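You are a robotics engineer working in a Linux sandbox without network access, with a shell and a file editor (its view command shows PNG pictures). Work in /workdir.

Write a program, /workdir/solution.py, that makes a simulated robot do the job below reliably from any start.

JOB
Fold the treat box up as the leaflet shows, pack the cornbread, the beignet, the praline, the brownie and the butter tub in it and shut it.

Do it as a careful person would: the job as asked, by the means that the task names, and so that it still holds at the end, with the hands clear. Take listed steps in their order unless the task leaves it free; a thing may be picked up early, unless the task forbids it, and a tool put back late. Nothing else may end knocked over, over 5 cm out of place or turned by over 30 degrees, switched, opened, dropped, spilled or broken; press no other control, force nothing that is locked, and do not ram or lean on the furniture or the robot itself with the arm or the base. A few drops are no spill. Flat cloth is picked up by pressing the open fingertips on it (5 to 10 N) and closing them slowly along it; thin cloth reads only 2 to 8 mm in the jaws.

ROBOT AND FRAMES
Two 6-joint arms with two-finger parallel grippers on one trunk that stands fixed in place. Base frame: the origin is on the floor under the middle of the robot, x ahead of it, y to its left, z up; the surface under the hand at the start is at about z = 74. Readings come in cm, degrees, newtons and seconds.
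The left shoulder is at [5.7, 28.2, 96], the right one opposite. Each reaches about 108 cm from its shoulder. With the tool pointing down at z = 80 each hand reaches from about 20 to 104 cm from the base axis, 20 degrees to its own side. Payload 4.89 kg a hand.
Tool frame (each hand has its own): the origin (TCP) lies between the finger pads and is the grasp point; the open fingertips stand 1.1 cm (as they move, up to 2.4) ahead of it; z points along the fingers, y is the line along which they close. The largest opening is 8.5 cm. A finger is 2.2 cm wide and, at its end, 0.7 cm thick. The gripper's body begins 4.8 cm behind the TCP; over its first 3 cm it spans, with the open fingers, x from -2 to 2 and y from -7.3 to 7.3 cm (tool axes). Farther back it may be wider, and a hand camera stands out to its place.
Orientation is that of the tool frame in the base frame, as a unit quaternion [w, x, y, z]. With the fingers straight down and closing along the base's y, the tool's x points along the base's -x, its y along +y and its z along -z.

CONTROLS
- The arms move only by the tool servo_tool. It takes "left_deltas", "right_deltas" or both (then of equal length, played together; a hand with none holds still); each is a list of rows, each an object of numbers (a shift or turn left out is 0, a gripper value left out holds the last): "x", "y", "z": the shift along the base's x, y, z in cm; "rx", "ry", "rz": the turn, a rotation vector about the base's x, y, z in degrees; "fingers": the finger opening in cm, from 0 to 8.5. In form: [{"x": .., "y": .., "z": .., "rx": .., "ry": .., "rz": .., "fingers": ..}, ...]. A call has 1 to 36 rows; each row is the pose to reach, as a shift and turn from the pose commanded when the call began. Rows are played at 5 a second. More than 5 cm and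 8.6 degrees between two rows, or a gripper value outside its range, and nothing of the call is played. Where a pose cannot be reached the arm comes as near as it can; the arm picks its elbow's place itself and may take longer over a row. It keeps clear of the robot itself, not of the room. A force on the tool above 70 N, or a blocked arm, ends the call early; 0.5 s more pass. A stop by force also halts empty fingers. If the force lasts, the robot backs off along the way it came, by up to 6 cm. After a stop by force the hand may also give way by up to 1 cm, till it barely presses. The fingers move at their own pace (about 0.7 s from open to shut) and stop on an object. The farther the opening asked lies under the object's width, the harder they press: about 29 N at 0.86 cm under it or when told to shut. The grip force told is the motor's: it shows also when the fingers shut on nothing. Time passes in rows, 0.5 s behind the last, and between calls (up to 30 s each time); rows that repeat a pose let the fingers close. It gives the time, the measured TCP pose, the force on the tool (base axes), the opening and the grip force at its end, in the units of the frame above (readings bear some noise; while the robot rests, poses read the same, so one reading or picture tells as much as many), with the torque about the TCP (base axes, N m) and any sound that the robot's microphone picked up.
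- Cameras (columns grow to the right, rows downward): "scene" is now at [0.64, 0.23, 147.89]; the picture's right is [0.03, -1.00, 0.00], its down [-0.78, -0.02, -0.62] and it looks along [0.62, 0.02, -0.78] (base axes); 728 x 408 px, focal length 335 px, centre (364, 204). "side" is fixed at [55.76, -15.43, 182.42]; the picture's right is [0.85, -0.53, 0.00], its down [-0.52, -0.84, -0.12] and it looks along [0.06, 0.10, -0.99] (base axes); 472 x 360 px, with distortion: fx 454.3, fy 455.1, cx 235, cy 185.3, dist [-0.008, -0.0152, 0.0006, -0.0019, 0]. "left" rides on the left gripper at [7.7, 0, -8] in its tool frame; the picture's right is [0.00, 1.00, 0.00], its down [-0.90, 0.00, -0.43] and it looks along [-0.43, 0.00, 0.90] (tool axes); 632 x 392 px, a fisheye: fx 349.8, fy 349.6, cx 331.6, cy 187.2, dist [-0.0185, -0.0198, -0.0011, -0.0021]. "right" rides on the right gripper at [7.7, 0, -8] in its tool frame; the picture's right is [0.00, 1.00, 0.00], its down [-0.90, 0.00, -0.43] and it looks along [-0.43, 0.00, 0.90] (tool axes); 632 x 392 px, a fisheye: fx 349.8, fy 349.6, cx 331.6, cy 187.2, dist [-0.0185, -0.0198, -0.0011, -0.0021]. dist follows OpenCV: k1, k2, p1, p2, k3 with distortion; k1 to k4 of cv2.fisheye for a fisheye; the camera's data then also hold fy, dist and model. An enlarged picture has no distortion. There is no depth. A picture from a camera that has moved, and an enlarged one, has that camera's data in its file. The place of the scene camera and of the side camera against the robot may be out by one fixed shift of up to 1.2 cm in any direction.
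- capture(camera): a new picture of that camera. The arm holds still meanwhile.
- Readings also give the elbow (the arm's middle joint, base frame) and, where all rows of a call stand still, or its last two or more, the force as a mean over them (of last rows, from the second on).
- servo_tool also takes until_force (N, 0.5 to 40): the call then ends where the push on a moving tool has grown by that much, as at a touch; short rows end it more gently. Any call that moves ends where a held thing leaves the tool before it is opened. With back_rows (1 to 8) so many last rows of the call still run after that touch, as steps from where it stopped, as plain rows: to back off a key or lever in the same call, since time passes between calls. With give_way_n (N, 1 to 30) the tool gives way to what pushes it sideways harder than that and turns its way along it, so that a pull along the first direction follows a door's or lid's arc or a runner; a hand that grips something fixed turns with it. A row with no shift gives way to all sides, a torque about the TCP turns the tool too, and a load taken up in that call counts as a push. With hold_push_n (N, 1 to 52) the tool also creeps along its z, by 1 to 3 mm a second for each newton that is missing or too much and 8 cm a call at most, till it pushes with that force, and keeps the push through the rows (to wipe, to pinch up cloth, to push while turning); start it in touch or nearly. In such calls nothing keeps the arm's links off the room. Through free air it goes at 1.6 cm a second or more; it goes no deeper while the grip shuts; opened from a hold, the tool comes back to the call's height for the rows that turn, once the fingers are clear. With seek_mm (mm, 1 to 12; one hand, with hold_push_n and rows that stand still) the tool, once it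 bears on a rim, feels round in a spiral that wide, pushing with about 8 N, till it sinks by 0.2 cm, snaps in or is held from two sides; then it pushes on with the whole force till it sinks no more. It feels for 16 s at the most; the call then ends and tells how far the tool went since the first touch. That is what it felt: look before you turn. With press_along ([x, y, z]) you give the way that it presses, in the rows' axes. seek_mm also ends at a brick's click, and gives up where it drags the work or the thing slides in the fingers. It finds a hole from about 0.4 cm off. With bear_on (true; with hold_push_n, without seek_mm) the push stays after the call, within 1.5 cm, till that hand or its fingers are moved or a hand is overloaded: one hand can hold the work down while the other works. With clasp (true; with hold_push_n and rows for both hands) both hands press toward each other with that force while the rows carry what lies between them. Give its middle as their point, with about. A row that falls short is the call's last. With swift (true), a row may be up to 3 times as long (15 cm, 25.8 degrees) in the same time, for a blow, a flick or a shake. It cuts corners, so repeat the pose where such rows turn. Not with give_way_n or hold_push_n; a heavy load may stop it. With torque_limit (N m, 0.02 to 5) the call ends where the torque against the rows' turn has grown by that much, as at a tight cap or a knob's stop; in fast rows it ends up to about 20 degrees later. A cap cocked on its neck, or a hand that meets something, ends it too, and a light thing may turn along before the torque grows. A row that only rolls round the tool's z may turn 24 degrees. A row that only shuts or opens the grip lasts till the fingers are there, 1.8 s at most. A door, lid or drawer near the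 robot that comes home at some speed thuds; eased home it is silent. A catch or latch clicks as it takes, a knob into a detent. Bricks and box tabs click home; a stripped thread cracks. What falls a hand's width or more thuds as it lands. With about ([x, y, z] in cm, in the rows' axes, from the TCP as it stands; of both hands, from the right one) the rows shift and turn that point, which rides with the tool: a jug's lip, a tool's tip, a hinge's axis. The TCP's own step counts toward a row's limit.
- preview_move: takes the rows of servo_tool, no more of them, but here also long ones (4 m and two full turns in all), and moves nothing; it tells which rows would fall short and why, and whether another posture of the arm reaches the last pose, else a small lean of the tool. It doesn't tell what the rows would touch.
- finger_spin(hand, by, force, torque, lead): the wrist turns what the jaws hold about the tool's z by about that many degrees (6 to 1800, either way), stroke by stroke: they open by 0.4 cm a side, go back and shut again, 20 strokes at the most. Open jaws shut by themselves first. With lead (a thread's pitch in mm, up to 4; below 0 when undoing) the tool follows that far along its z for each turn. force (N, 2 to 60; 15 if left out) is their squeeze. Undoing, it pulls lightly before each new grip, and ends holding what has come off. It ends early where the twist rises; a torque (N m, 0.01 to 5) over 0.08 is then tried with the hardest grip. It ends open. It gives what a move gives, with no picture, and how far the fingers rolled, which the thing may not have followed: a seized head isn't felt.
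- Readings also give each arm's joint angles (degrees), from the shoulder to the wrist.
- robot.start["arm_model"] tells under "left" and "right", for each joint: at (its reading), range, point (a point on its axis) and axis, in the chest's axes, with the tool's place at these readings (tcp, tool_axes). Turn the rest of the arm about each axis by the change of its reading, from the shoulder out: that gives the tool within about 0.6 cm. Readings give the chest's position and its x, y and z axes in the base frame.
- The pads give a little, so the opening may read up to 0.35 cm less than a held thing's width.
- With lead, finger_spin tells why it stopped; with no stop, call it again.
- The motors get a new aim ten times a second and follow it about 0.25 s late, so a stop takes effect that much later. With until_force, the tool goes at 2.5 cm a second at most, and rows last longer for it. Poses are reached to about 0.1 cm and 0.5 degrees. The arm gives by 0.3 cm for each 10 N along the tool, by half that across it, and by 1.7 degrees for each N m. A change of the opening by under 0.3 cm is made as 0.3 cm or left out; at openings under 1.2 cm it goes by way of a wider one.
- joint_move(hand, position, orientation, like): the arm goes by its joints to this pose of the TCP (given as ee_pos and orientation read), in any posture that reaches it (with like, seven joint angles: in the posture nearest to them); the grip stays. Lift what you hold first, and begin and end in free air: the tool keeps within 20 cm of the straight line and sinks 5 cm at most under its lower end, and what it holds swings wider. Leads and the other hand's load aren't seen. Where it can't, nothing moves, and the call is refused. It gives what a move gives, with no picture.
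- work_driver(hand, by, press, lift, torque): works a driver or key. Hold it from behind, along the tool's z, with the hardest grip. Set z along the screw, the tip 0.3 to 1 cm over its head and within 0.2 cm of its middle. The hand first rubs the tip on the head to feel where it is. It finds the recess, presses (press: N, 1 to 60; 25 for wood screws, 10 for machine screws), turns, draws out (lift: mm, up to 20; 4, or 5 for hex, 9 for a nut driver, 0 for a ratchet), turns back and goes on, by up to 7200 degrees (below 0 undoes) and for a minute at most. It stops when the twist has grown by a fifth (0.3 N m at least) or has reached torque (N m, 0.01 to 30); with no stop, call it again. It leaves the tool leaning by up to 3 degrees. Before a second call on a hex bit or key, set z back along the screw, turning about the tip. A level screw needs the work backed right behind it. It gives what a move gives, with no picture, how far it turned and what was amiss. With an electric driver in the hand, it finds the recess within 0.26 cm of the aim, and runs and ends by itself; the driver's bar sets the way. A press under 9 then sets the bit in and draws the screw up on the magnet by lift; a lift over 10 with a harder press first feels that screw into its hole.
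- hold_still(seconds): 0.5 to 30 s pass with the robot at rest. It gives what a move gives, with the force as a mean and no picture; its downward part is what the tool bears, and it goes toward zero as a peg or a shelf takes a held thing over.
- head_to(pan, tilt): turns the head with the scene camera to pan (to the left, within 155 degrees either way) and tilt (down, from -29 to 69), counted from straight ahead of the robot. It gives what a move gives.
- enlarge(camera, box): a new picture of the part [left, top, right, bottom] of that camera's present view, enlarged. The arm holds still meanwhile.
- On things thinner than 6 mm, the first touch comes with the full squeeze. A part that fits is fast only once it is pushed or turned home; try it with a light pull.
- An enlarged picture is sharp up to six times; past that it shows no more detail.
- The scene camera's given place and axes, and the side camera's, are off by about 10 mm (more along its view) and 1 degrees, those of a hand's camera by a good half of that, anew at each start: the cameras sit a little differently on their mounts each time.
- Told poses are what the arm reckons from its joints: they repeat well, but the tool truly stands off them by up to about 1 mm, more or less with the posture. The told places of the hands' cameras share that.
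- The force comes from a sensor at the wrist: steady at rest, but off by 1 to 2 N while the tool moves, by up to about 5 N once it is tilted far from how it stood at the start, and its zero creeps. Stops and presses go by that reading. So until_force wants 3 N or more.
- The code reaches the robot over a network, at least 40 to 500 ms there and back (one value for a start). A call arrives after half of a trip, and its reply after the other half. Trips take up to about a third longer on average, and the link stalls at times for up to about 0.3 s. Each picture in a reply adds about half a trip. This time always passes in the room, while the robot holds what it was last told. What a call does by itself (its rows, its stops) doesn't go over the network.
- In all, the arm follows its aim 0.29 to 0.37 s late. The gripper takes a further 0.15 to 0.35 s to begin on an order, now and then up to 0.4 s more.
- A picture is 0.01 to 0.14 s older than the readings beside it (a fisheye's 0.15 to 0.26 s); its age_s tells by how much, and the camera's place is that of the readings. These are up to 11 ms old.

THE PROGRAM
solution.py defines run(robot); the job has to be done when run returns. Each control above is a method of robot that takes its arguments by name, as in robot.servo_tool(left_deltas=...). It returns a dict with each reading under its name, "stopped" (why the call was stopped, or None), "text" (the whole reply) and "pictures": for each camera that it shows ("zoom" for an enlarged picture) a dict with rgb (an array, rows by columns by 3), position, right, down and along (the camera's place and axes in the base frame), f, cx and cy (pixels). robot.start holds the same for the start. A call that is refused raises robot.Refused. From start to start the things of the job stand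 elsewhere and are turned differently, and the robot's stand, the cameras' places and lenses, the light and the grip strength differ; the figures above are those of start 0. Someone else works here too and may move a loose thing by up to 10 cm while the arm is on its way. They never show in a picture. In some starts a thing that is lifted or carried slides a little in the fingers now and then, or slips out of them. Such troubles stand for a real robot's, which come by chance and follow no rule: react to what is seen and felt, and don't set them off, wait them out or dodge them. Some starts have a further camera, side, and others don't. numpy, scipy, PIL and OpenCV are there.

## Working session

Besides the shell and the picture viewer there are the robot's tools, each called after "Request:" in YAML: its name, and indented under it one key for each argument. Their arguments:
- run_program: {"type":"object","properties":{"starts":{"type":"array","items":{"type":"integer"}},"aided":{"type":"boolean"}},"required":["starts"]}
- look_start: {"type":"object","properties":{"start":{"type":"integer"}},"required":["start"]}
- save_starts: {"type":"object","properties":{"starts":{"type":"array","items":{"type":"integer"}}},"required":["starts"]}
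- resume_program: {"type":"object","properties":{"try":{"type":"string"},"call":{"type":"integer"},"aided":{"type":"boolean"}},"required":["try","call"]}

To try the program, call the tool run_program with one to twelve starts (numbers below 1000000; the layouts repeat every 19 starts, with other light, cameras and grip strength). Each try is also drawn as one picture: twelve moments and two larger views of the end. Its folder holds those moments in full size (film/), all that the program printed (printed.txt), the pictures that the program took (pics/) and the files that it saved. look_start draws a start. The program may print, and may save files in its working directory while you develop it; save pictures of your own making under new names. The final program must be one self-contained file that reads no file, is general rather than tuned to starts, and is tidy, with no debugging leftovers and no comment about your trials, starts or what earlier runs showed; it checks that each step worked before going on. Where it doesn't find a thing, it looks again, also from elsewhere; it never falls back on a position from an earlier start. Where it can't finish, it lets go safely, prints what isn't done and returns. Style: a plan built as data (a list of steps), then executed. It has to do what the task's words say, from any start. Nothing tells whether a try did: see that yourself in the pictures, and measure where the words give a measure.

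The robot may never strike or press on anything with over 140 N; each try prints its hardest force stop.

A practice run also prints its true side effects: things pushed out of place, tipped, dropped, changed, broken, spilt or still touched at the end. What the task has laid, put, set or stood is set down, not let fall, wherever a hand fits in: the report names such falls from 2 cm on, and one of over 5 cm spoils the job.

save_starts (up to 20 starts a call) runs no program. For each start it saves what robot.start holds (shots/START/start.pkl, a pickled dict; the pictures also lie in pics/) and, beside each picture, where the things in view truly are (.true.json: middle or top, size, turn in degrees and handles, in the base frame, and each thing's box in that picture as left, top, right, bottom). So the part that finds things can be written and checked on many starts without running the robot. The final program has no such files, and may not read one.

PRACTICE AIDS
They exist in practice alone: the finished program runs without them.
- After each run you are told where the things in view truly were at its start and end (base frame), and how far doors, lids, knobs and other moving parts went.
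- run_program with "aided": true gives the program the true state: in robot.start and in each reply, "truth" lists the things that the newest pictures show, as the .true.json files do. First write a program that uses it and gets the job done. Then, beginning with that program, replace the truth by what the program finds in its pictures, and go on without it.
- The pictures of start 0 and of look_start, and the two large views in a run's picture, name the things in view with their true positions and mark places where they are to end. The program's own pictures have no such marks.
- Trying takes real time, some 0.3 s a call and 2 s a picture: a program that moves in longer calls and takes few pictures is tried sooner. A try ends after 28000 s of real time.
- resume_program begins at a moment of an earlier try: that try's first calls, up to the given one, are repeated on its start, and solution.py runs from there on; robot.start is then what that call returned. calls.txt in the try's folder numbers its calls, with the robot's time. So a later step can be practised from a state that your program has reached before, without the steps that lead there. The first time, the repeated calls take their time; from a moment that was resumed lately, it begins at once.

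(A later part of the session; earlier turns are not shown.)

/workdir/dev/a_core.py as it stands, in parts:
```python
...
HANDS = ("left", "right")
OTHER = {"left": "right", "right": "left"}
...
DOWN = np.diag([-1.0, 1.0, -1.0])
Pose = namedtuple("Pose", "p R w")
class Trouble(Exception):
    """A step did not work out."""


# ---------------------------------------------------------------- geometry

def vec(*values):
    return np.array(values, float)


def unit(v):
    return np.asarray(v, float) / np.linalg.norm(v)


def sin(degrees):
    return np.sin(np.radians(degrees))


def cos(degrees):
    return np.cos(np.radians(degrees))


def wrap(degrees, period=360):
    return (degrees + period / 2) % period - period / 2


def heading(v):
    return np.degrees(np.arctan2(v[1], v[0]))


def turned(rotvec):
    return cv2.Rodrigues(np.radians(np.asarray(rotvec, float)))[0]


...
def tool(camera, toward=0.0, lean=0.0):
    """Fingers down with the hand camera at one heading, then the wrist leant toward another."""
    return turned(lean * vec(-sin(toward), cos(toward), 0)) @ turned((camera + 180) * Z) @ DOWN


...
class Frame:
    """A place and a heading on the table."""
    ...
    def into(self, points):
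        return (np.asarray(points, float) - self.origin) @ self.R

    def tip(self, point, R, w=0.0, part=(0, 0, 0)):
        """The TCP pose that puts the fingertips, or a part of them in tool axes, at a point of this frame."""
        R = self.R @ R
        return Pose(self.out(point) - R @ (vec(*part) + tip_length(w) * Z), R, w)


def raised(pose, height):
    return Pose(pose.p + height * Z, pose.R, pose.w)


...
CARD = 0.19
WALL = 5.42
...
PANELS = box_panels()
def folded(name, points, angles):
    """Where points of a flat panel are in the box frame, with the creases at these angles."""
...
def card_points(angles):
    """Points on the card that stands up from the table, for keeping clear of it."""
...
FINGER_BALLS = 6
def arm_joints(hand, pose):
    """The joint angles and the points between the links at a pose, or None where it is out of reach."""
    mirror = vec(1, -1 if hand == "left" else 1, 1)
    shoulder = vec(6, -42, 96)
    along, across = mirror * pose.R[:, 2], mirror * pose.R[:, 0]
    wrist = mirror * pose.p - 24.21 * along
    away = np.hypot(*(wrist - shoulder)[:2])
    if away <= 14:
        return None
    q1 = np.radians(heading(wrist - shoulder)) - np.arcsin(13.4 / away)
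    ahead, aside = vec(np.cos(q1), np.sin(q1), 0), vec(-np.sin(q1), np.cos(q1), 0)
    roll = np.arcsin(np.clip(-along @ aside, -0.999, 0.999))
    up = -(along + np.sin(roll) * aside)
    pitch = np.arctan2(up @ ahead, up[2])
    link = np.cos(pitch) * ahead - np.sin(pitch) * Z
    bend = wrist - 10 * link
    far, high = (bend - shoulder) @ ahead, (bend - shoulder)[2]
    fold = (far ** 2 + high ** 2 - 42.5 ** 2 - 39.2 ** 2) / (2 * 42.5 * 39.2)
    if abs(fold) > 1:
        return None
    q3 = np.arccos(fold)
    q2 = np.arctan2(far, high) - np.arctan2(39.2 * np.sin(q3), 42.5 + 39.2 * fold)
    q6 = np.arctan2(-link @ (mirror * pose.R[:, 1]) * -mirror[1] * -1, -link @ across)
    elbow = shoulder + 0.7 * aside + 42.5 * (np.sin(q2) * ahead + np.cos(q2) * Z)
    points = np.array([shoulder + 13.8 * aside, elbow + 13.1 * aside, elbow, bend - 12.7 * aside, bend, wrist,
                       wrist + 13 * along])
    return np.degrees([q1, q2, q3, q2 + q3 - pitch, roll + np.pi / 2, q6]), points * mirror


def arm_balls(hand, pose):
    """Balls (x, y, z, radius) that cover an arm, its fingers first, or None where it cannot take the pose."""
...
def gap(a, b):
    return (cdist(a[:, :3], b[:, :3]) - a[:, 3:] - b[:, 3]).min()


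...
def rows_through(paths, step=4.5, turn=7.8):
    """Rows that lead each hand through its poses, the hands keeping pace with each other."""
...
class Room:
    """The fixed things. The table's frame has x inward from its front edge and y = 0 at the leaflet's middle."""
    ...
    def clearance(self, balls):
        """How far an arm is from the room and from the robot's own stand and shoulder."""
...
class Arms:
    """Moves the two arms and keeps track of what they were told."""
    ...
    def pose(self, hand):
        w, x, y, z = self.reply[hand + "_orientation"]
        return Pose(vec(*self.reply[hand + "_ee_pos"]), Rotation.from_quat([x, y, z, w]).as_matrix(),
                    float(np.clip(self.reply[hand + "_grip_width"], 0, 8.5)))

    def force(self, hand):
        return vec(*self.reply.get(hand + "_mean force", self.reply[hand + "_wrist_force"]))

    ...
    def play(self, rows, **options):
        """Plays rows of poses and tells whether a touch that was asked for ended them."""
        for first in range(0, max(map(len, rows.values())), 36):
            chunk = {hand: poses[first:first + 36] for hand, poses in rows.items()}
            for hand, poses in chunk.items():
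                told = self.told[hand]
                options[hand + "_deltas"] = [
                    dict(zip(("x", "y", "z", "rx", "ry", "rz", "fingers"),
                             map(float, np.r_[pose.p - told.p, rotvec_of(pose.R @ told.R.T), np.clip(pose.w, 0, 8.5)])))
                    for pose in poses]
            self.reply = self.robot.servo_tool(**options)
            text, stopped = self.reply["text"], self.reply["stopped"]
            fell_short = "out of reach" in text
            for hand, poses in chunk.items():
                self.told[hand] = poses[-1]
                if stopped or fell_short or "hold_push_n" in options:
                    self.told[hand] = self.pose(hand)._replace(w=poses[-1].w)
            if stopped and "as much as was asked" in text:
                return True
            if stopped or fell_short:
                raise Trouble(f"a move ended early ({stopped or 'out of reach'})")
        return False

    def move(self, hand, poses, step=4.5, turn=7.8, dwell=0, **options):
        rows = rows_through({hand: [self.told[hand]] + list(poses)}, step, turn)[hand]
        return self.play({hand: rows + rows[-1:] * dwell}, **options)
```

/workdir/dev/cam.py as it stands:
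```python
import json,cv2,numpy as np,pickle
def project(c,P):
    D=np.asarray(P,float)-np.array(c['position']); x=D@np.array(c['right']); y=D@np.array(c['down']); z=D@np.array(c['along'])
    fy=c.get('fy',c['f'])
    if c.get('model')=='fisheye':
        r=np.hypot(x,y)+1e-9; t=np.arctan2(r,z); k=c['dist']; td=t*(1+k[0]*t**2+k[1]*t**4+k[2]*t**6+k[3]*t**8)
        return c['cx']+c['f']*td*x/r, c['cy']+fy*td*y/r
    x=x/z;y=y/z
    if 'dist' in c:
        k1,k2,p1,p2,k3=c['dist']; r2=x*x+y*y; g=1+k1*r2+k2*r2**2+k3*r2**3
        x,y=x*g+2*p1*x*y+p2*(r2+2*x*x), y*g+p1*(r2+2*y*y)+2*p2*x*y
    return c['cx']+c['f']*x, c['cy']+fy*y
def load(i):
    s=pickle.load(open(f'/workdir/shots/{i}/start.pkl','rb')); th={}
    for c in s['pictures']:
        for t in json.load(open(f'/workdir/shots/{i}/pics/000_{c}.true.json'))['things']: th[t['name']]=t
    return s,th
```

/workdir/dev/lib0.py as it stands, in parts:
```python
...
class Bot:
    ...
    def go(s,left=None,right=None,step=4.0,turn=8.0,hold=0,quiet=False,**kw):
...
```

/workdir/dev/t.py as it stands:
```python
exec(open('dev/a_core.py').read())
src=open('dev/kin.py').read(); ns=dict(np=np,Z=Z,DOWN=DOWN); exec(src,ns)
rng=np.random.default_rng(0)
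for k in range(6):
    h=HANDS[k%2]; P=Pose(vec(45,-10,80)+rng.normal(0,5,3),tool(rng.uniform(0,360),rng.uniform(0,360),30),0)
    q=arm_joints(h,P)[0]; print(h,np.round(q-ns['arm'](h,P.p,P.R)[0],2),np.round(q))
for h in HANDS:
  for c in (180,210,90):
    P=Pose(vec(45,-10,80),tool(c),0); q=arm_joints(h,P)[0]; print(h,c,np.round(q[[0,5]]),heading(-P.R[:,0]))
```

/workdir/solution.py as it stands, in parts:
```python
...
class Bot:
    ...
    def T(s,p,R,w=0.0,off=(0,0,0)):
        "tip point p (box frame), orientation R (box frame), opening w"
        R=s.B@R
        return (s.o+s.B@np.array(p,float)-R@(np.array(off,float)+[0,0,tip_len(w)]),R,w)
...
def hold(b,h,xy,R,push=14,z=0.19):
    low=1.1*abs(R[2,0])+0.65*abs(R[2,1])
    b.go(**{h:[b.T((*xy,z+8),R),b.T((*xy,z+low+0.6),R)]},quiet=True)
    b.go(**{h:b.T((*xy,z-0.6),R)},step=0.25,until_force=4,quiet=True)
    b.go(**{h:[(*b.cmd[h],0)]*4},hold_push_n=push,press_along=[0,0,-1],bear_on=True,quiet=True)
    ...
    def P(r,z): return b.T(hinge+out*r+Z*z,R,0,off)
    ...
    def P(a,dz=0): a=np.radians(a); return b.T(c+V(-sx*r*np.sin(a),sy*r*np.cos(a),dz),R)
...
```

```bash
cd /workdir; python3 - <<'EOF'
s=open('dev/a_core.py').read()
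s=s.replace("q6 = np.arctan2(-link @ (mirror * pose.R[:, 1]) * -mirror[1] * -1, -link @ across)","q6 = np.arctan2(link @ np.cross(along, across), -link @ across)")
open('dev/a_core.py','w').write(s)
EOF
python3 dev/t.py | cut -c1-60 | tail -9
cat > dev/b_skills.py <<'EOF'


# ---------------------------------------------------------------- choosing and reaching poses

Stance = namedtuple("Stance", "room hand work hold")
ENOUGH = 2.0
FINGERS_APART = 2.4


def holds(frame, spots, height=CARD):
    """Ways to press two fingertips side by side on the card at one of these spots."""
    return [frame.tip((*spot, height + 1.1 * sin(lean)), tool(toward + flip, toward, lean), FINGERS_APART)
            for spot, toward, (lean, flip) in product(spots, range(0, 360, 30), ((12, 0), (25, 0), (25, 180), (38, 180)))]


class Job:
    """The robot at work, with what it knows of the room and of the box."""

    def __init__(self, robot):
        self.arms = Arms(robot)
        self.room = self.box = None
        self.angles = {}

    def card_gap(self, balls, angles, first=0):
        card = self.box.out(card_points(angles))
        return (cdist(balls[first:FINGER_BALLS + 8, :3], card) - balls[first:FINGER_BALLS + 8, 3:]).min()

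    def best_stance(self, works, hold_poses, shapes, hands=HANDS):
        """The working hand, its path and the holding hand's pose that leave the most room."""
        card = self.box.out(np.vstack([card_points(angles) for angles in shapes]))
        best = Stance(-np.inf, None, None, None)
        for hand in hands:
            holders = []
            for pose in hold_poses:
                balls = arm_balls(OTHER[hand], pose)
                room = min(self.room.clearance(balls), self.room.clearance(arm_balls(OTHER[hand], raised(pose, 8))))
                if room > -3:
                    hand_balls = balls[:FINGER_BALLS + 8]
                    room = min(room, (cdist(hand_balls[:, :3], card) - hand_balls[:, 3:]).min() + 1.2)
                    holders.append((room, pose, balls))
            holders.sort(key=lambda holder: -holder[0])
            for work, poses, handicap in works:
                balls = [arm_balls(hand, pose) for pose in poses]
                room = min(map(self.room.clearance, balls))
                if room < -10:
                    continue
                balls = np.vstack(balls)
                for hold_room, pose, hold_balls in holders:
                    if min(room, hold_room, ENOUGH) - handicap <= best.room:
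                        break
                    score = min(room, hold_room, gap(balls, hold_balls), ENOUGH) - handicap
                    if score > best.room:
                        best = Stance(score, hand, work, pose)
        return best

    def route_room(self, rows, fixed, card):
        """The least room along rows of poses, the other hand staying where it is fixed."""
        least = np.inf
        for i in range(len(next(iter(rows.values())))):
            balls = {hand: arm_balls(hand, rows[hand][i]) for hand in rows}
            least = min(least, *map(self.room.clearance, balls.values()))
            if least < -10:
                break
            for hand_balls in balls.values():
                near = hand_balls[:FINGER_BALLS + 8]
                least = min(least, (cdist(near[:, :3], card) - near[:, 3:]).min())
            both = {**fixed, **balls}
            if all(b is not None for b in both.values()):
                least = min(least, gap(both["left"], both["right"]))
        return least

    def parked(self, hand):
        side = 1 if hand == "left" else -1
        return Frame((0, 0, 0), 0).tip((40, 30 * side, 112), DOWN, self.arms.told[hand].w)

    def travel(self, **goals):
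        """Takes one or both hands to poses in free air by a way that is clear."""
        starts = self.arms.told
        card = self.box.out(card_points(self.angles)) if self.box else vec(0, 0, 0)[None]
        fixed = {hand: arm_balls(hand, starts[hand]) for hand in HANDS if hand not in goals}

        def ways(hand):
            a, b = starts[hand], goals[hand]
            outward = vec(0, 12 if hand == "left" else -12, 0)
            for lift, shift in ((0, 0), (6, 0), (6, 1), (14, 0), (14, 1), (24, 0), (24, 1.7)):
                top = max(a.p[2], b.p[2]) + lift
                ends = [Pose(vec(*p.p[:2], top) + shift * outward, p.R, p.w) for p in (a, b)]
                yield [a, *ends, b] if lift else [a, b, b, b]
            yield [a, raised(a, 6), self.parked(hand), raised(b, 6), b]

        def schedules(paths):
            yield paths
            if len(paths) == 2:
                for first in HANDS:
                    early, late = paths[first], paths[OTHER[first]]
                    yield {first: early[:-1] + early[-2:-1] * (len(late) - 2) + early[-1:],
                           OTHER[first]: late[:1] * (len(early) - 2) + late}

        needed = min(1.0, *(self.route_room({hand: [poses[hand]] for hand in goals}, fixed, card) - 0.3
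                            for poses in (starts, goals)))
        choices = [dict(zip(goals, paths)) for paths in product(*map(ways, goals))]
        routes = sorted((rows_through(paths) for choice in choices for paths in schedules(choice)),
                        key=lambda rows: len(next(iter(rows.values()))))
        for rows in routes:
            if self.route_room(rows, fixed, card) >= max(needed, -1.5):
                self.arms.play(rows)
                return
        raise Trouble("no clear way for the arms")

    def take_stance(self, stance, first):
        """Brings the working hand over its first pose and presses the card down with the other."""
        if stance.room < 0:
            raise Trouble("no room for both hands")
        holder = OTHER[stance.hand]
        self.travel(**{stance.hand: first, holder: raised(stance.hold, 7)})
        self.arms.move(holder, [raised(stance.hold, 2), raised(stance.hold, 0.8)], dwell=1)
        if not self.arms.move(holder, [raised(stance.hold, -0.6)], step=0.3, until_force=4):
            raise Trouble("the holding hand found nothing to press on")
        self.arms.move(holder, [self.arms.told[holder]], dwell=3, hold_push_n=18, press_along=[0, 0, -1], bear_on=True)

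    def let_go(self, hand, height=7):
        pose = self.arms.pose(hand)._replace(w=self.arms.told[hand].w)
        self.arms.move(hand, [raised(pose, 1.5), raised(pose, height)])

    # ------------------------------------------------------------ folding

    def edge_pushes(self, name, offsets, handicap=0.0):
        """Ways to set shut fingers against the free edge of a flat panel, as functions of (outward, height)."""
        panel = PANELS[name]
        out = vec(*panel.out, 0)
        inward = heading(-out)
        for offset, flip, lean in product(offsets, (0, 180), (15, 22)):
            R = tool(inward + flip, inward, lean)
            foot = vec(*panel.hinge, 0) + offset * np.cross(Z, out)

            def at(outward, height, foot=foot, R=R, part=(-1.1 if flip else 1.1, 0, 0)):
                return self.box.tip(foot + outward * out + height * Z, R, 0.0, part)
            yield at, handicap + 0.3 * (lean > 15)

    def find_edge(self, hand, at, length):
        """Feels for the table and then for the card's edge; returns how far out and how high it was met."""
        arms = self.arms
        along = unit(at(1, 0).p - at(0, 0).p)

        def where():
            offset = arms.pose(hand).p - at(0, 0).p
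            return offset @ along, offset[2]

        start = length + 0.8
        arms.move(hand, [at(start, 2), at(start, 0.6)], dwell=1)
        idle = arms.force(hand)
        if not arms.move(hand, [at(start, -0.5)], step=0.12, until_force=3):
            height = -0.3
        else:
            height = where()[1] + 0.03 * (arms.force(hand) - idle)[2] + 0.07
        for _ in range(3):
            if not arms.move(hand, [at(where()[0], height), at(length - 0.7, height)], step=0.14, until_force=5):
                raise Trouble("the fingers missed the card's edge")
            if where()[0] < length + 0.4:
                return where()[0], height
            height += 0.03
        raise Trouble("the fingers catch on the table")

    def crease(self, name, length, final, offsets, spots):
        """Lifts a flat panel by friction on its edge and pushes it over well past upright."""
        radius = 0.76 * length

        def over(at, angles):
            return [at(radius * cos(a) + 0.09 * sin(a), 0.1 + radius * sin(a) - 0.09 * cos(a)) for a in angles]

        works = [(at, [at(length + 0.8, 8), at(length + 0.8, 0), *over(at, (90, final))], handicap)
                 for at, handicap in self.edge_pushes(name, offsets)]
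        shapes = [{**self.angles, name: a} for a in (100, 125, final)]
        stance = self.best_stance(works, holds(self.box, spots), shapes)
        hand, at = stance.hand, stance.work
        self.take_stance(stance, at(length + 0.8, 8))
        edge, height = self.find_edge(hand, at, length)
        lift = [at(edge - 0.2 - length * (1 - cos(a)), height + max(0, length * sin(a) - 0.2))
                for a in (1, 8, 16, 24, 32, 40, 48, 56)]
        self.arms.move(hand, lift + over(at, np.linspace(72, final, 8)), dwell=2)
        log(self, name)
        self.arms.move(hand, over(at, np.linspace(final, 95, 3)[1:]) + [at(0.5, length + 2.5)])
        self.angles[name] = final / 2
        self.let_go(OTHER[hand])

    def fold_side(self, side):
        sx = 1 if side == "far" else -1
        self.crease(f"{side} side", WALL, 150, (-4.5, 4.5, 0), [(-2 * sx, y) for y in (-4, 4)])

    def fold_ears(self, end):
        """Sweeps the two ears of one end round, nearly flat against their sides."""
        sy = 1 if end == "front" else -1

        def sweep(sx, R):
            middle = vec(9.0 * sx, 7.23 * sy, 2.0)
            return lambda a, up=0.0: self.box.tip(middle + vec(-4.2 * sx * sin(a), 4.2 * sy * cos(a), up), R)

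        works = []
        for camera, lean in product(range(0, 360, 45), (0, 8)):
            pair = [sweep(sx, tool(camera, 90 * sy, lean)) for sx in (1, -1)]
            works.append((pair, [at(a, up) for at in pair for a, up in ((-55, 7), (-55, 0), (90, 0), (150, 0))], lean / 50))
        stance = self.best_stance(works, holds(self.box, [(0, -4 * sy)]), [self.angles])
        self.take_stance(stance, stance.work[0](-55, 7))
        for side, at in zip(("far", "near"), stance.work):
            self.arms.move(stance.hand, [at(-55, 7), at(-55)] + [at(a) for a in np.linspace(-40, 150, 12)], dwell=2)
            log(self, "ear")
            self.arms.move(stance.hand, [at(a) for a in (120, 85, 50)] + [at(50, 7)])
            self.angles[f"{side} {end} ear"] = 80
        self.let_go(OTHER[stance.hand])

    def curl_point(self, wall, curl, along):
        """(y, z) of the point of the inner wall's outer face that lies so far from its crease."""
        angles = {"front wall": wall, "wall top": curl / 2, "inner wall": curl / 2}
        return folded("inner wall", (0, 13.35 + along, 0), angles)[1:]

    def raise_front(self):
        """Lifts the front strip by its end, so that the wall comes up and the rest curls over the ears."""
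        shapes = [(45, 74, 4.1), (58, 86, 4.1), (72, 98, 4.1), (84, 110, 4.1), (86, 122, 4.1), (80, 134, 4.1)]

        def along(at, shapes, lower=0.0):
            return [at(y - 13.35, max(z - lower, 0)) for y, z in (self.curl_point(*shape) for shape in shapes)]

        works = [(at, [at(6, 8), at(6, 0), *along(at, shapes[::2] + shapes[-1:])], handicap)
                 for at, handicap in self.edge_pushes("inner wall", (0,))]
        stance = self.best_stance(works, holds(self.box, [(x, -4.5) for x in (0, -3, 3)]), [self.angles])
        hand, at = stance.hand, stance.work
        self.take_stance(stance, at(6, 8))
        edge, height = self.find_edge(hand, at, 5.22)
        lift = [self.curl_point(wall, curl, 5.22) for wall, curl in
                ((0, 0), (1, 7), (3, 14), (6, 22), (10, 30), (15, 39), (21, 48), (28, 58), (35, 67))]
        self.arms.move(hand, [at(y - 18.57 + edge - 0.2, height + max(0, z - 0.2)) for y, z in lift])
        log(self, "lifted")
        for k in range(0, 6, 2):
            self.arms.move(hand, along(at, shapes[k:k + 2]), step=0.8, dwell=2)
            log(self, "curled")
        self.arms.move(hand, along(at, shapes[3::-3]) + [at(0, 12)])
        self.angles.update({"front wall": 45, "wall top": 33, "inner wall": 33})
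        self.let_go(OTHER[hand])
EOF
cat > dev/dbg.py <<'EOF'


import pickle, base64, time
np.set_printoptions(precision=2, suppress=True, linewidth=200)
SHORT={"right side":"ns","left side":"fs","right front ear":"nfe","left front ear":"ffe","right back ear":"nbe","left back ear":"fbe","front wall":"fw","wall top":"wt","inner wall":"iw","back wall":"bw","lid":"lid","right lid wing":"nw","left lid wing":"fwg","lid flap":"flap"}
SEEN={}
def truth(job):
    for t in job.arms.reply.get("truth",[]): SEEN[t["name"]]=t
    return SEEN
def log(job,*what):
    r=job.arms.reply; truth(job); out=[]
    for t in r.get("truth",[]):
        if t["name"]=="treat box": out.insert(0,f"box{job.box.into(t['centre'])} {wrap(t['yaw']+180-job.box.yaw):.0f}/{t['tilt']}")
        elif t["name"][10:] in SHORT and abs(t["now"])>1.5: out.append(f"{SHORT[t['name'][10:]]}={t['now']:.0f}")
    F=[np.round(job.arms.force(h)@job.box.R,1) for h in HANDS]
    snd=[l for l in r["text"].split("\n") if "sound" in l or "heard" in l]
    print(f"#{N[0]} t{r['t']:.0f}",*what,*out[:1],*sorted(out[1:]),"F",*F,*snd)
N=[0]
class Counting:
    def __init__(s,robot): s.r=robot; s.start=robot.start; s.Refused=robot.Refused
    def __getattr__(s,k):
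        def f(**kw):
            r=getattr(s.r,k)(**kw); N[0]+=1
            if "leant" in r["text"] or "its limit" in r["text"]: print(N[0],[l for l in r["text"].split("\n") if "leant" in l or "its limit" in l])
            return r
        return f
def true_frames(job):
    t=truth(job); b=t["treat box"]; job.box=Frame((*b["centre"][:2],74),b["yaw"]+180)
    if job.room is None:
        l=t["box leaflet"]; f=Frame((*l["centre"][:2],74),l["yaw"]+90); job.room=Room(Frame(f.out((-32,0,0)),f.yaw))
def look(job,p=(0,0,2),rad=14,cam="scene"):
    r=job.arms.robot.capture(camera=cam); c=r["pictures"][cam]
    d=job.box.out(p)-c["position"]; z=d@c["along"]
    u=c["cx"]+c["f"]*(d@c["right"])/z; v=c["cy"]+c["f"]*(d@c["down"])/z; k=rad*c["f"]/z; H,W=c["rgb"].shape[:2]
    job.arms.reply=job.arms.robot.enlarge(camera=cam,box=[int(max(0,u-k*W/H)),int(max(0,v-k)),int(min(W,u+k*W/H)),int(min(H,v+k))])
_ts=Job.take_stance
def _take(self,stance,first):
    def d(P): R=self.box.R.T@P.R; return f"cam{heading(R[:,0]):.0f} lean{np.degrees(np.arccos(np.clip(-R[2,2],-1,1))):.0f}@{heading(-R[:,2]):.0f}"
    if stance.hand: print(f"  stance {stance.room:.1f} {stance.hand} {d(first)} hold{self.box.into(stance.hold.p+stance.hold.R[:,2]*2.4)[:2].round(0)} {d(stance.hold)}")
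    _ts(self,stance,first)
Job.take_stance=_take
STATE=None
def steps_run(robot,steps):
    job=Job(Counting(robot)); first=0
    if STATE:
        first,N[0],d,told,seen=pickle.loads(base64.b64decode(STATE)); SEEN.update(seen)
        job.box=Frame(*d["box"]); job.room=Room(Frame(*d["table"])); job.angles=d["angles"]; job.__dict__.update(d.get("more",{}))
        job.arms.told={h:Pose(*v) for h,v in told.items()}
    for i,(name,*args) in list(enumerate(steps))[first:]:
        true_frames(job)
        d=dict(box=(job.box.origin,job.box.yaw),table=(job.room.table.origin,job.room.table.yaw),angles=job.angles)
        pickle.dump((i,N[0],d,{h:tuple(v) for h,v in job.arms.told.items()},SEEN),open(f"state{i}.pkl","wb"))
        t=time.time(); print(f"== {i} {name} {args} at call {N[0]}")
        try: (getattr(job,name) if isinstance(name,str) else lambda *a: name(job,*a))(*args)
        except Trouble as e: log(job,"TROUBLE",e); break
        log(job,"done")
    look(job)
EOF
cat > dev/e5.py <<'EOF'
def run(robot):
    steps_run(robot,[("fold_side","far"),("fold_side","near"),("fold_ears","back"),("fold_ears","front"),("raise_front",)])
EOF
cat > dev/mk.sh <<'EOF'
#!/bin/bash
# mk.sh main.py [run_dir state_index]
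cd /workdir; cat dev/a_core.py dev/b_skills.py dev/dbg.py $1 > solution.py
if [ -n "$2" ]; then python3 - "$2" "$3" <<'PY'
import sys,base64,glob,pickle
d=glob.glob(f'/workdir/runs/{sys.argv[1]}*')[0]; f=glob.glob(f'{d}/**/state{sys.argv[2]}.pkl',recursive=True)[0]
b=open(f,'rb').read(); print(d,'call',pickle.loads(b)[1])
open('/workdir/solution.py','a').write(f'STATE={base64.b64encode(b)!r}\n')
PY
fi
EOF
cat > dev/fake.py <<'EOF'
"dry run without physics"
import sys,json,time; sys.path.insert(0,'/workdir/dev')
from cam import load
import os; os.chdir('/tmp')
exec(open('/workdir/solution.py').read())
class Fake:
    Refused=RuntimeError
    def __init__(s,i):
        st,th=load(i); s.start=dict(st); s.start['truth']=list(th.values()); s.t=0
        s.P={h:(vec(*st[h+'_ee_pos']),DOWN,8.5) for h in HANDS}; s.last=s.start
    def rep(s,stop=None):
        r=dict(s.start); r['t']=s.t; r['text']='as much as was asked' if stop else ''; r['stopped']=stop
        for h,(p,R,w) in s.P.items():
            q=Rotation.from_matrix(R).as_quat(); r[h+'_ee_pos']=p; r[h+'_orientation']=[q[3],*q[:3]]; r[h+'_grip_width']=w
        return r
    def servo_tool(s,**kw):
        for h in HANDS:
            rows=kw.get(h+'_deltas')
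            if not rows: continue
            A=np.array([[r[k] for k in('x','y','z','rx','ry','rz')] for r in rows]); A=np.vstack([np.zeros(6),A])
            assert len(rows)<=36 and np.linalg.norm(np.diff(A[:,:3],axis=0),axis=1).max()<=5.0
            Rs=Rotation.from_rotvec(np.radians(A[:,3:])); assert np.degrees((Rs[1:]*Rs[:-1].inv()).magnitude()).max()<=8.6
            f=0.55 if 'until_force' in kw else 1
            p,R,w=s.P[h]; s.P[h]=(p+f*A[-1,:3],turned(f*A[-1,3:])@R,rows[-1]['fingers']); n=len(rows)
        s.t+=n*.2+.9
        return s.rep('touch' if 'until_force' in kw else None)
    def capture(s,**kw): return s.rep()
    enlarge=hold_still=head_to=capture
for i in eval(sys.argv[1]):
    t=time.time(); SEEN.clear(); run(Fake(i)); print('cpu',round(time.time()-t,1))
EOF
chmod +x dev/mk.sh; dev/mk.sh dev/e5.py; python3 dev/fake.py "[5]" | grep -v "^#"
```

```text
right [0. 0. 0. 0. 0. 0.] [ 37.  26. 136. 176. 117. 105.]
left [0. 0. 0. 0. 0. 0.] [ 48.  38. 106. 144. 120. 101.]
right [ 0.  0.  0.  0.  0. -0.] [  9.  33. 144. 198.  69. -5
left 180 [41. 41.] -1.4033418597069752e-14
left 210 [41. 71.] 30.000000000000004
left 90 [ 41. -49.] -90.00000000000001
right 180 [24. 24.] -1.4033418597069752e-14
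right 210 [24. -6.] 30.000000000000004
right 90 [ 24. 114.] -90.00000000000001
== 0 fold_side ['far'] at call 0
  stance 1.7 right cam180 lean22@-180 hold[-2.  4.] cam120 lean25@120
== 1 fold_side ['near'] at call 10
  stance 2.0 left cam-0 lean15@0 hold[ 2. -4.] cam-60 lean12@-60
== 2 fold_ears ['back'] at call 20
  stance 2.0 right cam-135 lean0@-180 hold[0. 4.] cam60 lean25@60
== 3 fold_ears ['front'] at call 29
  stance -3.3 right cam-90 lean0@-180 hold[ 0. -4.] cam-90 lean38@90
cpu 3.0
```

```bash
cd /workdir; cat > dev/t.py <<'EOF'
import sys; sys.argv=['','[]']; exec(open('dev/fake.py').read())
job=Job(Fake(5)); true_frames(job)
for cam in range(0,360,90):
  for p in ((12.4,9.6,2),(-12.4,9.6,2),(5,7,2)):
    P=job.box.tip(p,tool(cam)); j=arm_joints('left',P); print(cam,p,None if j is None else j[0].round(0),round(job.room.clearance(arm_balls('left',P)),1))
EOF
python3 dev/t.py
```

```text
0 (12.4, 9.6, 2) None -20.0
0 (-12.4, 9.6, 2) [  37.   48.   77.  124.   90. -145.] 5.7
0 (5, 7, 2) [  32.   71.   30.  101.   90. -150.] 4.0
90 (12.4, 9.6, 2) None -20.0
90 (-12.4, 9.6, 2) [ 37.  48.  77. 124.  90. -55.] 5.7
90 (5, 7, 2) [ 32.  71.  30. 101.  90. -60.] 5.7
180 (12.4, 9.6, 2) None -20.0
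180 (-12.4, 9.6, 2) [ 37.  48.  77. 124.  90.  35.] 5.7
180 (5, 7, 2) [ 32.  71.  30. 101.  90.  30.] 5.7
270 (12.4, 9.6, 2) None -20.0
270 (-12.4, 9.6, 2) [ 37.  48.  77. 124.  90. 125.] 5.7
270 (5, 7, 2) [ 32.  71.  30. 101.  90. 120.] 5.7
```

```bash
cd /workdir; python3 - <<'EOF'
s=open('dev/b_skills.py').read()
s=s.replace('''        self.angles = {}

''','''        self.angles = {}
        self.holding = {}

''',1)
s=s.replace('''            holders = []
            for pose in hold_poses:
''','''            holders = []
            kept = self.holding.get(OTHER[hand])
            if kept and not any(np.linalg.norm(kept.p - pose.p) < 0.5 for pose in hold_poses):
                kept = None
            for pose in [kept] * bool(kept) + hold_poses:
''')
s=s.replace('''                    holders.append((room, pose, balls))
            holders.sort(key=lambda holder: -holder[0])''','''                    holders.append((min(room, ENOUGH), 0.0 if pose is kept else 0.5, pose, balls))
            holders.sort(key=lambda holder: holder[1] - holder[0])''')
s=s.replace('''                for hold_room, pose, hold_balls in holders:
                    if min(room, hold_room, ENOUGH) - handicap <= best.room:
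                        break
                    score = min(room, hold_room, gap(balls, hold_balls), ENOUGH) - handicap
                    if score > best.room:
                        best = Stance(score, hand, work, pose)
        return best''','''                for hold_room, change, pose, hold_balls in holders:
                    if min(room, hold_room) - handicap - change > best_score:
                        least = min(room, hold_room, gap(balls, hold_balls))
                        if least - handicap - change > best_score:
                            best, best_score = Stance(least, hand, work, pose), least - handicap - change
        return best''')
s=s.replace("        best = Stance(-np.inf, None, None, None)\n","        best, best_score = Stance(-np.inf, None, None, None), -np.inf\n")
s=s.replace('''        holder = OTHER[stance.hand]
        self.travel(**{stance.hand: first, holder''','''        holder = OTHER[stance.hand]
        if self.holding.get(holder) is stance.hold:
            try:
                return self.travel(**{stance.hand: first})
            except NoWay:
                pass
        self.let_go()
        self.travel(**{stance.hand: first, holder''')
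s=s.replace('''bear_on=True)

    def let_go(self, hand, height=7):
        pose = self.arms.pose(hand)._replace(w=self.arms.told[hand].w)
        self.arms.move(hand, [raised(pose, 1.5), raised(pose, height)])
''','''bear_on=True)
        self.holding[holder] = stance.hold

    def let_go(self):
        """Lifts the holding hand off the card."""
        while self.holding:
            hand, _ = self.holding.popitem()
            pose = self.arms.told[hand] = self.arms.pose(hand)._replace(w=self.arms.told[hand].w)
            self.arms.move(hand, [raised(pose, 1.5), raised(pose, 7)])
''')
s=s.replace('raise Trouble("no clear way for the arms")','raise NoWay("no clear way for the arms")')
s=s.replace("        self.let_go(OTHER[hand])\n","")
a=s.index("    def fold_ears"); b=s.index("    def curl_point")
s=s[:a]+'''    def fold_ear(self, side, end):
        """Sweeps an ear round with the shut fingers, nearly flat against its side."""
        sx, sy = (1 if side == "far" else -1), (1 if end == "front" else -1)
        middle = vec(9.0 * sx, 7.23 * sy, 3.0)

        def sweep(R):
            return lambda a, up=0.0: self.box.tip(middle + vec(-4.2 * sx * sin(a), 4.2 * sy * cos(a), up), R, 0.0, -1.2 * Z)

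        leans = [(0, 0)] + list(product(range(0, 360, 45), (10, 20)))
        sweeps = [(sweep(tool(camera, *lean)), lean[1] / 25) for camera, lean in product(range(0, 360, 60), leans)]
        works = [(at, [at(-55, 7), at(-55), at(20), at(90), at(150)], handicap) for at, handicap in sweeps]
        spots = [(0, -2 * sy), (0, -4 * sy), (-3 * sx, -2 * sy), (0, -11)][:4 if end == "front" else 3]
        stance = self.best_stance(works, holds(self.box, spots), [self.angles])
        at = stance.work
        self.take_stance(stance, at(-55, 7))
        self.arms.move(stance.hand, [at(-55, 2.5), at(-55)] + [at(a) for a in np.linspace(-40, 150, 12)], dwell=2)
        log(self, "ear")
        self.arms.move(stance.hand, [at(a) for a in (120, 85, 50)] + [at(50, 7)])
        self.angles[f"{side} {end} ear"] = 80

'''+s[b:]
s=s.replace("holds(self.box, [(x, -4.5) for x in (0, -3, 3)])","holds(self.box, [(0, -4), (0, -3), (0, -2)])")
open('dev/b_skills.py','w').write(s)
s=open('dev/a_core.py').read()
s=s.replace('''    """A step did not work out."""
''','''    """A step did not work out."""


class NoWay(Trouble):
    """The arms cannot get there."""
''')
open('dev/a_core.py','w').write(s)
s=open('dev/dbg.py').read()
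s=s.replace('job.angles=d["angles"];','job.angles=d["angles"]; job.holding={h:Pose(*v) for h,v in d["holding"].items()};')
s=s.replace('angles=job.angles)','angles=job.angles,holding={h:tuple(v) for h,v in job.holding.items()})')
open('dev/dbg.py','w').write(s)
EOF
cat > dev/e5.py <<'EOF'
def run(robot):
    steps_run(robot,[("fold_side","far"),("fold_side","near")]+[("fold_ear",s,e) for e in ("back","front") for s in ("near","far")]+[("raise_front",)])
EOF
dev/mk.sh dev/e5.py; python3 dev/fake.py "[5]" | grep -v "^#"
```

```text
== 0 fold_side ['far'] at call 0
  stance 2.0 right cam180 lean22@-180 hold[-2.  4.] cam-120 lean38@60
== 1 fold_side ['near'] at call 9
  stance 2.0 left cam-0 lean15@0 hold[ 2. -4.] cam60 lean38@-120
== 2 fold_ear ['near', 'back'] at call 20
  stance 2.0 right cam120 lean0@-180 hold[0. 2.] cam60 lean25@60
== 3 fold_ear ['far', 'back'] at call 27
  stance 1.7 right cam-120 lean0@-180 hold[0. 2.] cam60 lean25@60
== 4 fold_ear ['near', 'front'] at call 30
  stance 2.0 left cam-0 lean0@-180 hold[ 0. -2.] cam-60 lean25@-60
== 5 fold_ear ['far', 'front'] at call 37
  stance 2.0 left cam120 lean10@135 hold[ 0. -2.] cam-60 lean25@-60
== 6 raise_front [] at call 40
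  stance -2.2 right cam90 lean15@-90 hold[-0. -4.] cam30 lean38@-150
cpu 5.5
```

```bash
cd /workdir; python3 - <<'EOF'
s=open('dev/b_skills.py').read()
a=s.index("    def edge_pushes"); b=s.index("    def find_edge")
s=s[:a]+'''    def edge_pushes(self, name, offsets):
        """Ways to set shut fingers against the free edge of a flat panel, as functions of (outward, height).

        The fingers lean in over the card, so that their leading edge is the lowest; they straighten up as they go.
        """
        panel = PANELS[name]
        out = vec(*panel.out, 0)
        inward = heading(-out)
        for offset, flip, lean, last in product(offsets, (0, 180), (15, 22), (5, -8)):
            foot = vec(*panel.hinge, 0) + offset * np.cross(Z, out)

            def at(outward, height, done=0.0, foot=foot, flip=flip, lean=lean, last=last):
                R = tool(inward + flip, inward, lean + (last - lean) * done)
                return self.box.tip(foot + outward * out + height * Z, R, 0.0, (-1.1 if flip else 1.1, 0, 0))
            yield at, 0.3 * (lean > 15) + 0.3 * (last < 0)

'''+s[b:]
s=s.replace('''            return [at(radius * cos(a) + 0.09 * sin(a), 0.1 + radius * sin(a) - 0.09 * cos(a)) for a in angles]''','''            return [at(radius * cos(a) + 0.09 * sin(a), 0.1 + radius * sin(a) - 0.09 * cos(a), min(1, (a - 55) / 70))
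                    for a in angles]''')
s=s.replace("[at(0.5, length + 2.5)]","[at(0.5, length + 2.5, 0.6)]")
s=s.replace('''        def along(at, shapes, lower=0.0):
            return [at(y - 13.35, max(z - lower, 0)) for y, z in (self.curl_point(*shape) for shape in shapes)]''','''        def along(at, shapes):
            return [at(*self.curl_point(*shape) - (13.35, 0), min(1, (shape[1] - 67) / 40)) for shape in shapes]''')
s=s.replace("[at(0, 12)]","[at(0, 12, 0.5)]")
open('dev/b_skills.py','w').write(s)
EOF
dev/mk.sh dev/e5.py; python3 dev/fake.py "[5]" | grep -v "^#" | tail -4
```

```text
  stance 2.0 left cam120 lean10@135 hold[ 0. -2.] cam-60 lean25@-60
== 6 raise_front [] at call 39
  stance 2.0 left cam90 lean15@-90 hold[ 0. -2.] cam-60 lean25@-60
cpu 5.6
```

Request:
run_program:
  starts: [5]
  aided: true

```text
start 5: the program ran to its end; ended at 131 s after 51 calls; force stops 0; side effects: none; picture: runs/016_start5/film.png
truly, at the start (base frame, cm): treat box middle [68.9, -23.1, 74.1], turned 178.0 degrees; cornbread middle [57.0, 21.4, 75.9], turned -86.0 degrees; treat box inside top [68.9, -23.2, 74.2], turned 178.0 degrees; beignet middle [57.0, 5.4, 76.0], turned -87.0 degrees; praline middle [65.2, 17.3, 75.7], turned -70.0 degrees; brownie middle [57.0, 13.4, 75.8], turned -96.0 degrees; butter tub middle [65.2, 9.3, 75.9], turned -90.0 degrees; treat box right side middle [57.6, -22.6, 74.1], turned to -0.0 degrees (shut 90.0, open 0.0); treat box right front ear middle [58.0, -12.5, 74.1], turned to -0.0 degrees (shut 90.0, open 0.0); treat box right back ear middle [57.2, -32.7, 74.1], turned to 0.0 degrees (shut 90.0, open 0.0); treat box front wall middle [69.3, -12.9, 74.1], turned to -0.0 degrees (shut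 90.0, open 0.0); box leaflet middle [81.9, 20.5, 87.3], turned -90.0 degrees; treat box wall top middle [69.4, -10.0, 74.1], turned to -0.0 degrees (shut 90.0, open 0.0); treat box inner wall middle [69.5, -7.1, 74.1], turned to -0.0 degrees (shut 90.0, open 0.0); treat box back wall middle [68.5, -33.3, 74.1], turned to -0.0 degrees (shut 90.0, open 0.0); teal cutting board middle [61.0, 13.4, 74.4], turned -90.0 degrees
truly, at the end (base frame, cm): treat box middle [73.6, -26.5, 74.1], turned -175.0 degrees; cornbread middle [57.0, 21.4, 75.9], turned -86.0 degrees; treat box inside top [73.7, -26.6, 74.2], turned -175.0 degrees; beignet middle [57.0, 5.4, 76.0], turned -87.0 degrees; praline middle [65.2, 17.3, 75.7], turned -70.0 degrees; brownie middle [57.0, 13.4, 75.8], turned -96.0 degrees; butter tub middle [65.2, 9.3, 75.9], turned -90.0 degrees; treat box wall top middle [72.5, -13.4, 74.1], turned to 1.2 degrees (shut 90.0, open 0.0); treat box inner wall middle [72.2, -10.5, 74.2], turned to 0.1 degrees (shut 90.0, open 0.0); treat box front wall middle [72.7, -16.3, 74.1], turned to -0.0 degrees (shut 90.0, open 0.0); treat box right front ear middle [64.1, -17.2, 76.9], turned to 13.5 degrees (shut 90.0, open 0.0); treat box left front ear middle [84.0, -15.4, 74.1], turned to 0.5 degrees (shut 90.0, open 0.0); treat box right side middle [64.4, -27.3, 76.7], turned to 74.7 degrees (shut 90.0, open 0.0); treat box left side middle [84.9, -25.5, 74.1], turned to 0.2 degrees (shut 90.0, open 0.0); treat box back wall middle [74.6, -36.6, 74.1], turned to 0.0 degrees (shut 90.0, open 0.0); treat box right back ear middle [65.3, -37.4, 76.7], turned to 1.2 degrees (shut 90.0, open 0.0)
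truly, parts that move: treat box right side turns from 90 (shut) to 0 (open) degrees: -0 at the start, -0 to 146 on the way, 74.7 at the end; treat box right front ear turns from 90 (shut) to 0 (open) degrees: -0 at the start, -15.7 to 22.1 on the way, 13.5 at the end; treat box right back ear turns from 90 (shut) to 0 (open) degrees: 0 at the start, -15.7 to 1.3 on the way, 1.2 at the end; treat box front wall turns from 90 (shut) to 0 (open) degrees: -0 at the start, -0 to 0.8 on the way, -0 at the end; treat box wall top turns from 90 (shut) to 0 (open) degrees: -0 at the start, -0 to 1.3 on the way, 1.2 at the end; treat box inner wall turns from 90 (shut) to 0 (open) degrees: -0 at the start, -0 to 0.1 on the way, 0.1 at the end; treat box back wall turns from 90 (shut) to 0 (open) degrees: -0 at the start, -0 to 0.1 on the way, 0 at the end; treat box left side turns from 90 (shut) to 0 (open) degrees: -0 at the start, -0 to 0.5 on the way, 0.2 at the end
== 0 fold_side ['far'] at call 0
  stance 2.0 right cam180 lean22@-180 hold[-2.  4.] cam-120 lean38@60
#8 t20 far side box[0.  0.  0.1] -1/0 F [-4.4  2.4 17.2] [ 0.1 -0.5 -0. ]
#9 t21 done box[0.  0.  0.1] -1/0 F [-3.6  2.4 16.4] [-0.3 -0.3 -0.5]
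== 1 fold_side ['near'] at call 9
  stance 2.0 left cam-0 lean15@0 hold[ 2. -4.] cam180 lean25@-0
#18 t44 near side box[0.1  0.01 0.1 ] 0/0 nbe=-16 nfe=-16 ns=146 F [-6.5  1.4  4.9] [ 1.1 -0.7 18.1]
#19 t46 done box[0.1  0.01 0.1 ] 0/0 nbe=-2 nfe=-2 ns=74 F [-0.5  0.5 -0.1] [ 1.  -0.7 18.3]
== 2 fold_ear ['near', 'back'] at call 19
  stance 2.0 right cam120 lean0@-180 hold[0. 2.] cam60 lean25@60
#25 t63 ear box[1.62 1.59 0.1 ] 10/0 nfe=-3 ns=106 F [ 1.6  5.6 17.9] [-0.5 -1.4  0.4]
#26 t64 done box[1.62 1.49 0.1 ] 11/0 nfe=-3 ns=75 F [ 1.4  4.3 17.8] [ 0.3 -0.2  0.1]
== 3 fold_ear ['far', 'back'] at call 26
  stance 2.0 right cam180 lean20@180 hold[0. 4.] cam-120 lean38@60
#32 t80 ear box[-0.1   0.01  0.1 ] 0/0 nfe=-3 ns=74 F [-3.9  1.8 17.3] [-0.1 -0.6 -0. ]
#33 t82 done box[-0.1   0.01  0.1 ] 0/0 nfe=-3 ns=74 F [-4.3  2.5 17.6] [-0.1 -0.5 -0.2]
== 4 fold_ear ['near', 'front'] at call 33
  stance 2.0 left cam-0 lean0@-180 hold[ 0. -2.] cam-60 lean25@-60
#39 t102 ear box[ 2.4  -5.18  0.1 ] -3/0 nfe=22 ns=89 F [-0.4 13.7 11.5] [ 0.2 -6.4 17.5]
#40 t103 done box[ 2.4  -5.18  0.1 ] -3/0 nfe=14 ns=75 F [-0.7 -0.  -1. ] [ 0.9 -3.6 16.9]
== 5 fold_ear ['far', 'front'] at call 40
  stance 0.8 left cam-178 lean20@135 hold[-0. -2.] cam-150 lean12@-150
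#46 t120 ear box[0.  0.  0.1] 0/0 ns=75 F [-0.6  0.1 -0.1] [-4.3 -0.3 18.8]
#47 t122 done box[0.  0.  0.1] 0/0 ns=75 F [-0.4 -0.1 -0.4] [-4.1 -0.4 18.8]
== 6 raise_front [] at call 47
  stance 0.1 right cam90 lean15@-90 hold[-0. -4.] cam-0 lean38@180
#49 t131 TROUBLE a move ended early (out of reach) box[-0.1   0.01  0.1 ] 0/0 nfe=14 ns=75 F [-0.6 -0.  -0.6] [-0.3 -1.  -0.3]
```

```bash
cd /workdir; python3 - <<'EOF'
s=open('dev/b_skills.py').read()
s=s.replace("product(offsets, (0, 180), (15, 22), (5, -8))","product(offsets, (0, 180), (13,), (5, -8))").replace("0.3 * (lean > 15) + ","")
a=s.index("    def fold_ear"); b=s.index("    def curl_point")
s=s[:a]+'''    def fold_ear(self, side, end):
        """Takes an ear loosely between the fingers and turns it round, nearly flat against its side."""
        sx, sy = (1 if side == "far" else -1), (1 if end == "front" else -1)
        foot = vec(8.6 * sx, 7.23 * sy, 0)

        def fork(flip, toward, lean):
            def at(angle, up=0.0, w=0.7):
                slant = turned(8 * sx * Y)
                ear = vec(-sx * sin(angle), sy * cos(angle), 0)
                point = foot + slant @ (4.4 * ear + (2.6 + up) * Z)
                return self.box.tip(point, turned(lean * np.cross(Z, ear) * toward) @ slant @ tool(heading(ear) + flip), w)
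            return at

        forks = [(fork(flip, toward, lean), lean / 40) for flip, (toward, lean) in
                 product((0, 180), ((0, 0), (1, 12), (-1, 12)))]
        works = [(at, [at(0, 6, 4), at(0, 0, 4), at(50), at(100), at(150)], handicap) for at, handicap in forks]
        spots = [(0, -2 * sy), (0, -4 * sy), (-3 * sx, -2 * sy), (-4 * sx, 0), (0, -11)][:5 if end == "front" else 4]
        stance = self.best_stance(works, holds(self.box, spots), [self.angles])
        at = stance.work
        self.take_stance(stance, at(0, 6, 4))
        self.arms.move(stance.hand, [at(0, 2, 4), at(0, 0, 4), at(0)], dwell=4)
        log(self, "forked")
        self.arms.move(stance.hand, [at(a) for a in np.linspace(7.5, 150, 20)], dwell=2)
        log(self, "ear", self.arms.reply[stance.hand + "_wrist_torque"])
        self.arms.move(stance.hand, [at(a) for a in np.linspace(142.5, 82.5, 9)] + [at(82.5, 3), at(82.5, 6)])
        self.angles[f"{side} {end} ear"] = 76

'''+s[b:]
open('dev/b_skills.py','w').write(s)
s=open('dev/dbg.py').read()
s=s.replace('''if "leant" in r["text"] or "its limit" in r["text"]: print(N[0],[l for l in r["text"].split("\\n") if "leant" in l or "its limit" in l])''','''bad=[l for l in r["text"].split("\\n") if "leant" in l or "its limit" in l or "out of reach" in l]
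            if bad: print(N[0],bad,r["left_joint angles"],r["right_joint angles"])''')
open('dev/dbg.py','w').write(s)
EOF
dev/mk.sh dev/e5.py; python3 dev/fake.py "[5]" | grep -v "^#"
```

```text
== 0 fold_side ['far'] at call 0
  stance 1.2 right cam-180 lean13@-180 hold[-2.  4.] cam60 lean25@60
== 1 fold_side ['near'] at call 9
  stance 2.0 left cam-0 lean13@0 hold[ 2. -4.] cam180 lean25@0
== 2 fold_ear ['near', 'back'] at call 19
  stance 2.0 right cam90 lean8@-180 hold[0. 2.] cam60 lean25@60
== 3 fold_ear ['far', 'back'] at call 27
  stance 2.0 right cam-90 lean8@0 hold[-0.  2.] cam180 lean25@180
== 4 fold_ear ['near', 'front'] at call 35
  stance 2.0 left cam90 lean8@-180 hold[ 3. -2.] cam30 lean25@30
== 5 fold_ear ['far', 'front'] at call 45
  stance 2.0 right cam90 lean14@-56 hold[-0. -2.] cam150 lean25@150
== 6 raise_front [] at call 53
  stance 1.9 left cam90 lean13@-90 hold[-0. -4.] cam-90 lean25@-90
cpu 6.9
```

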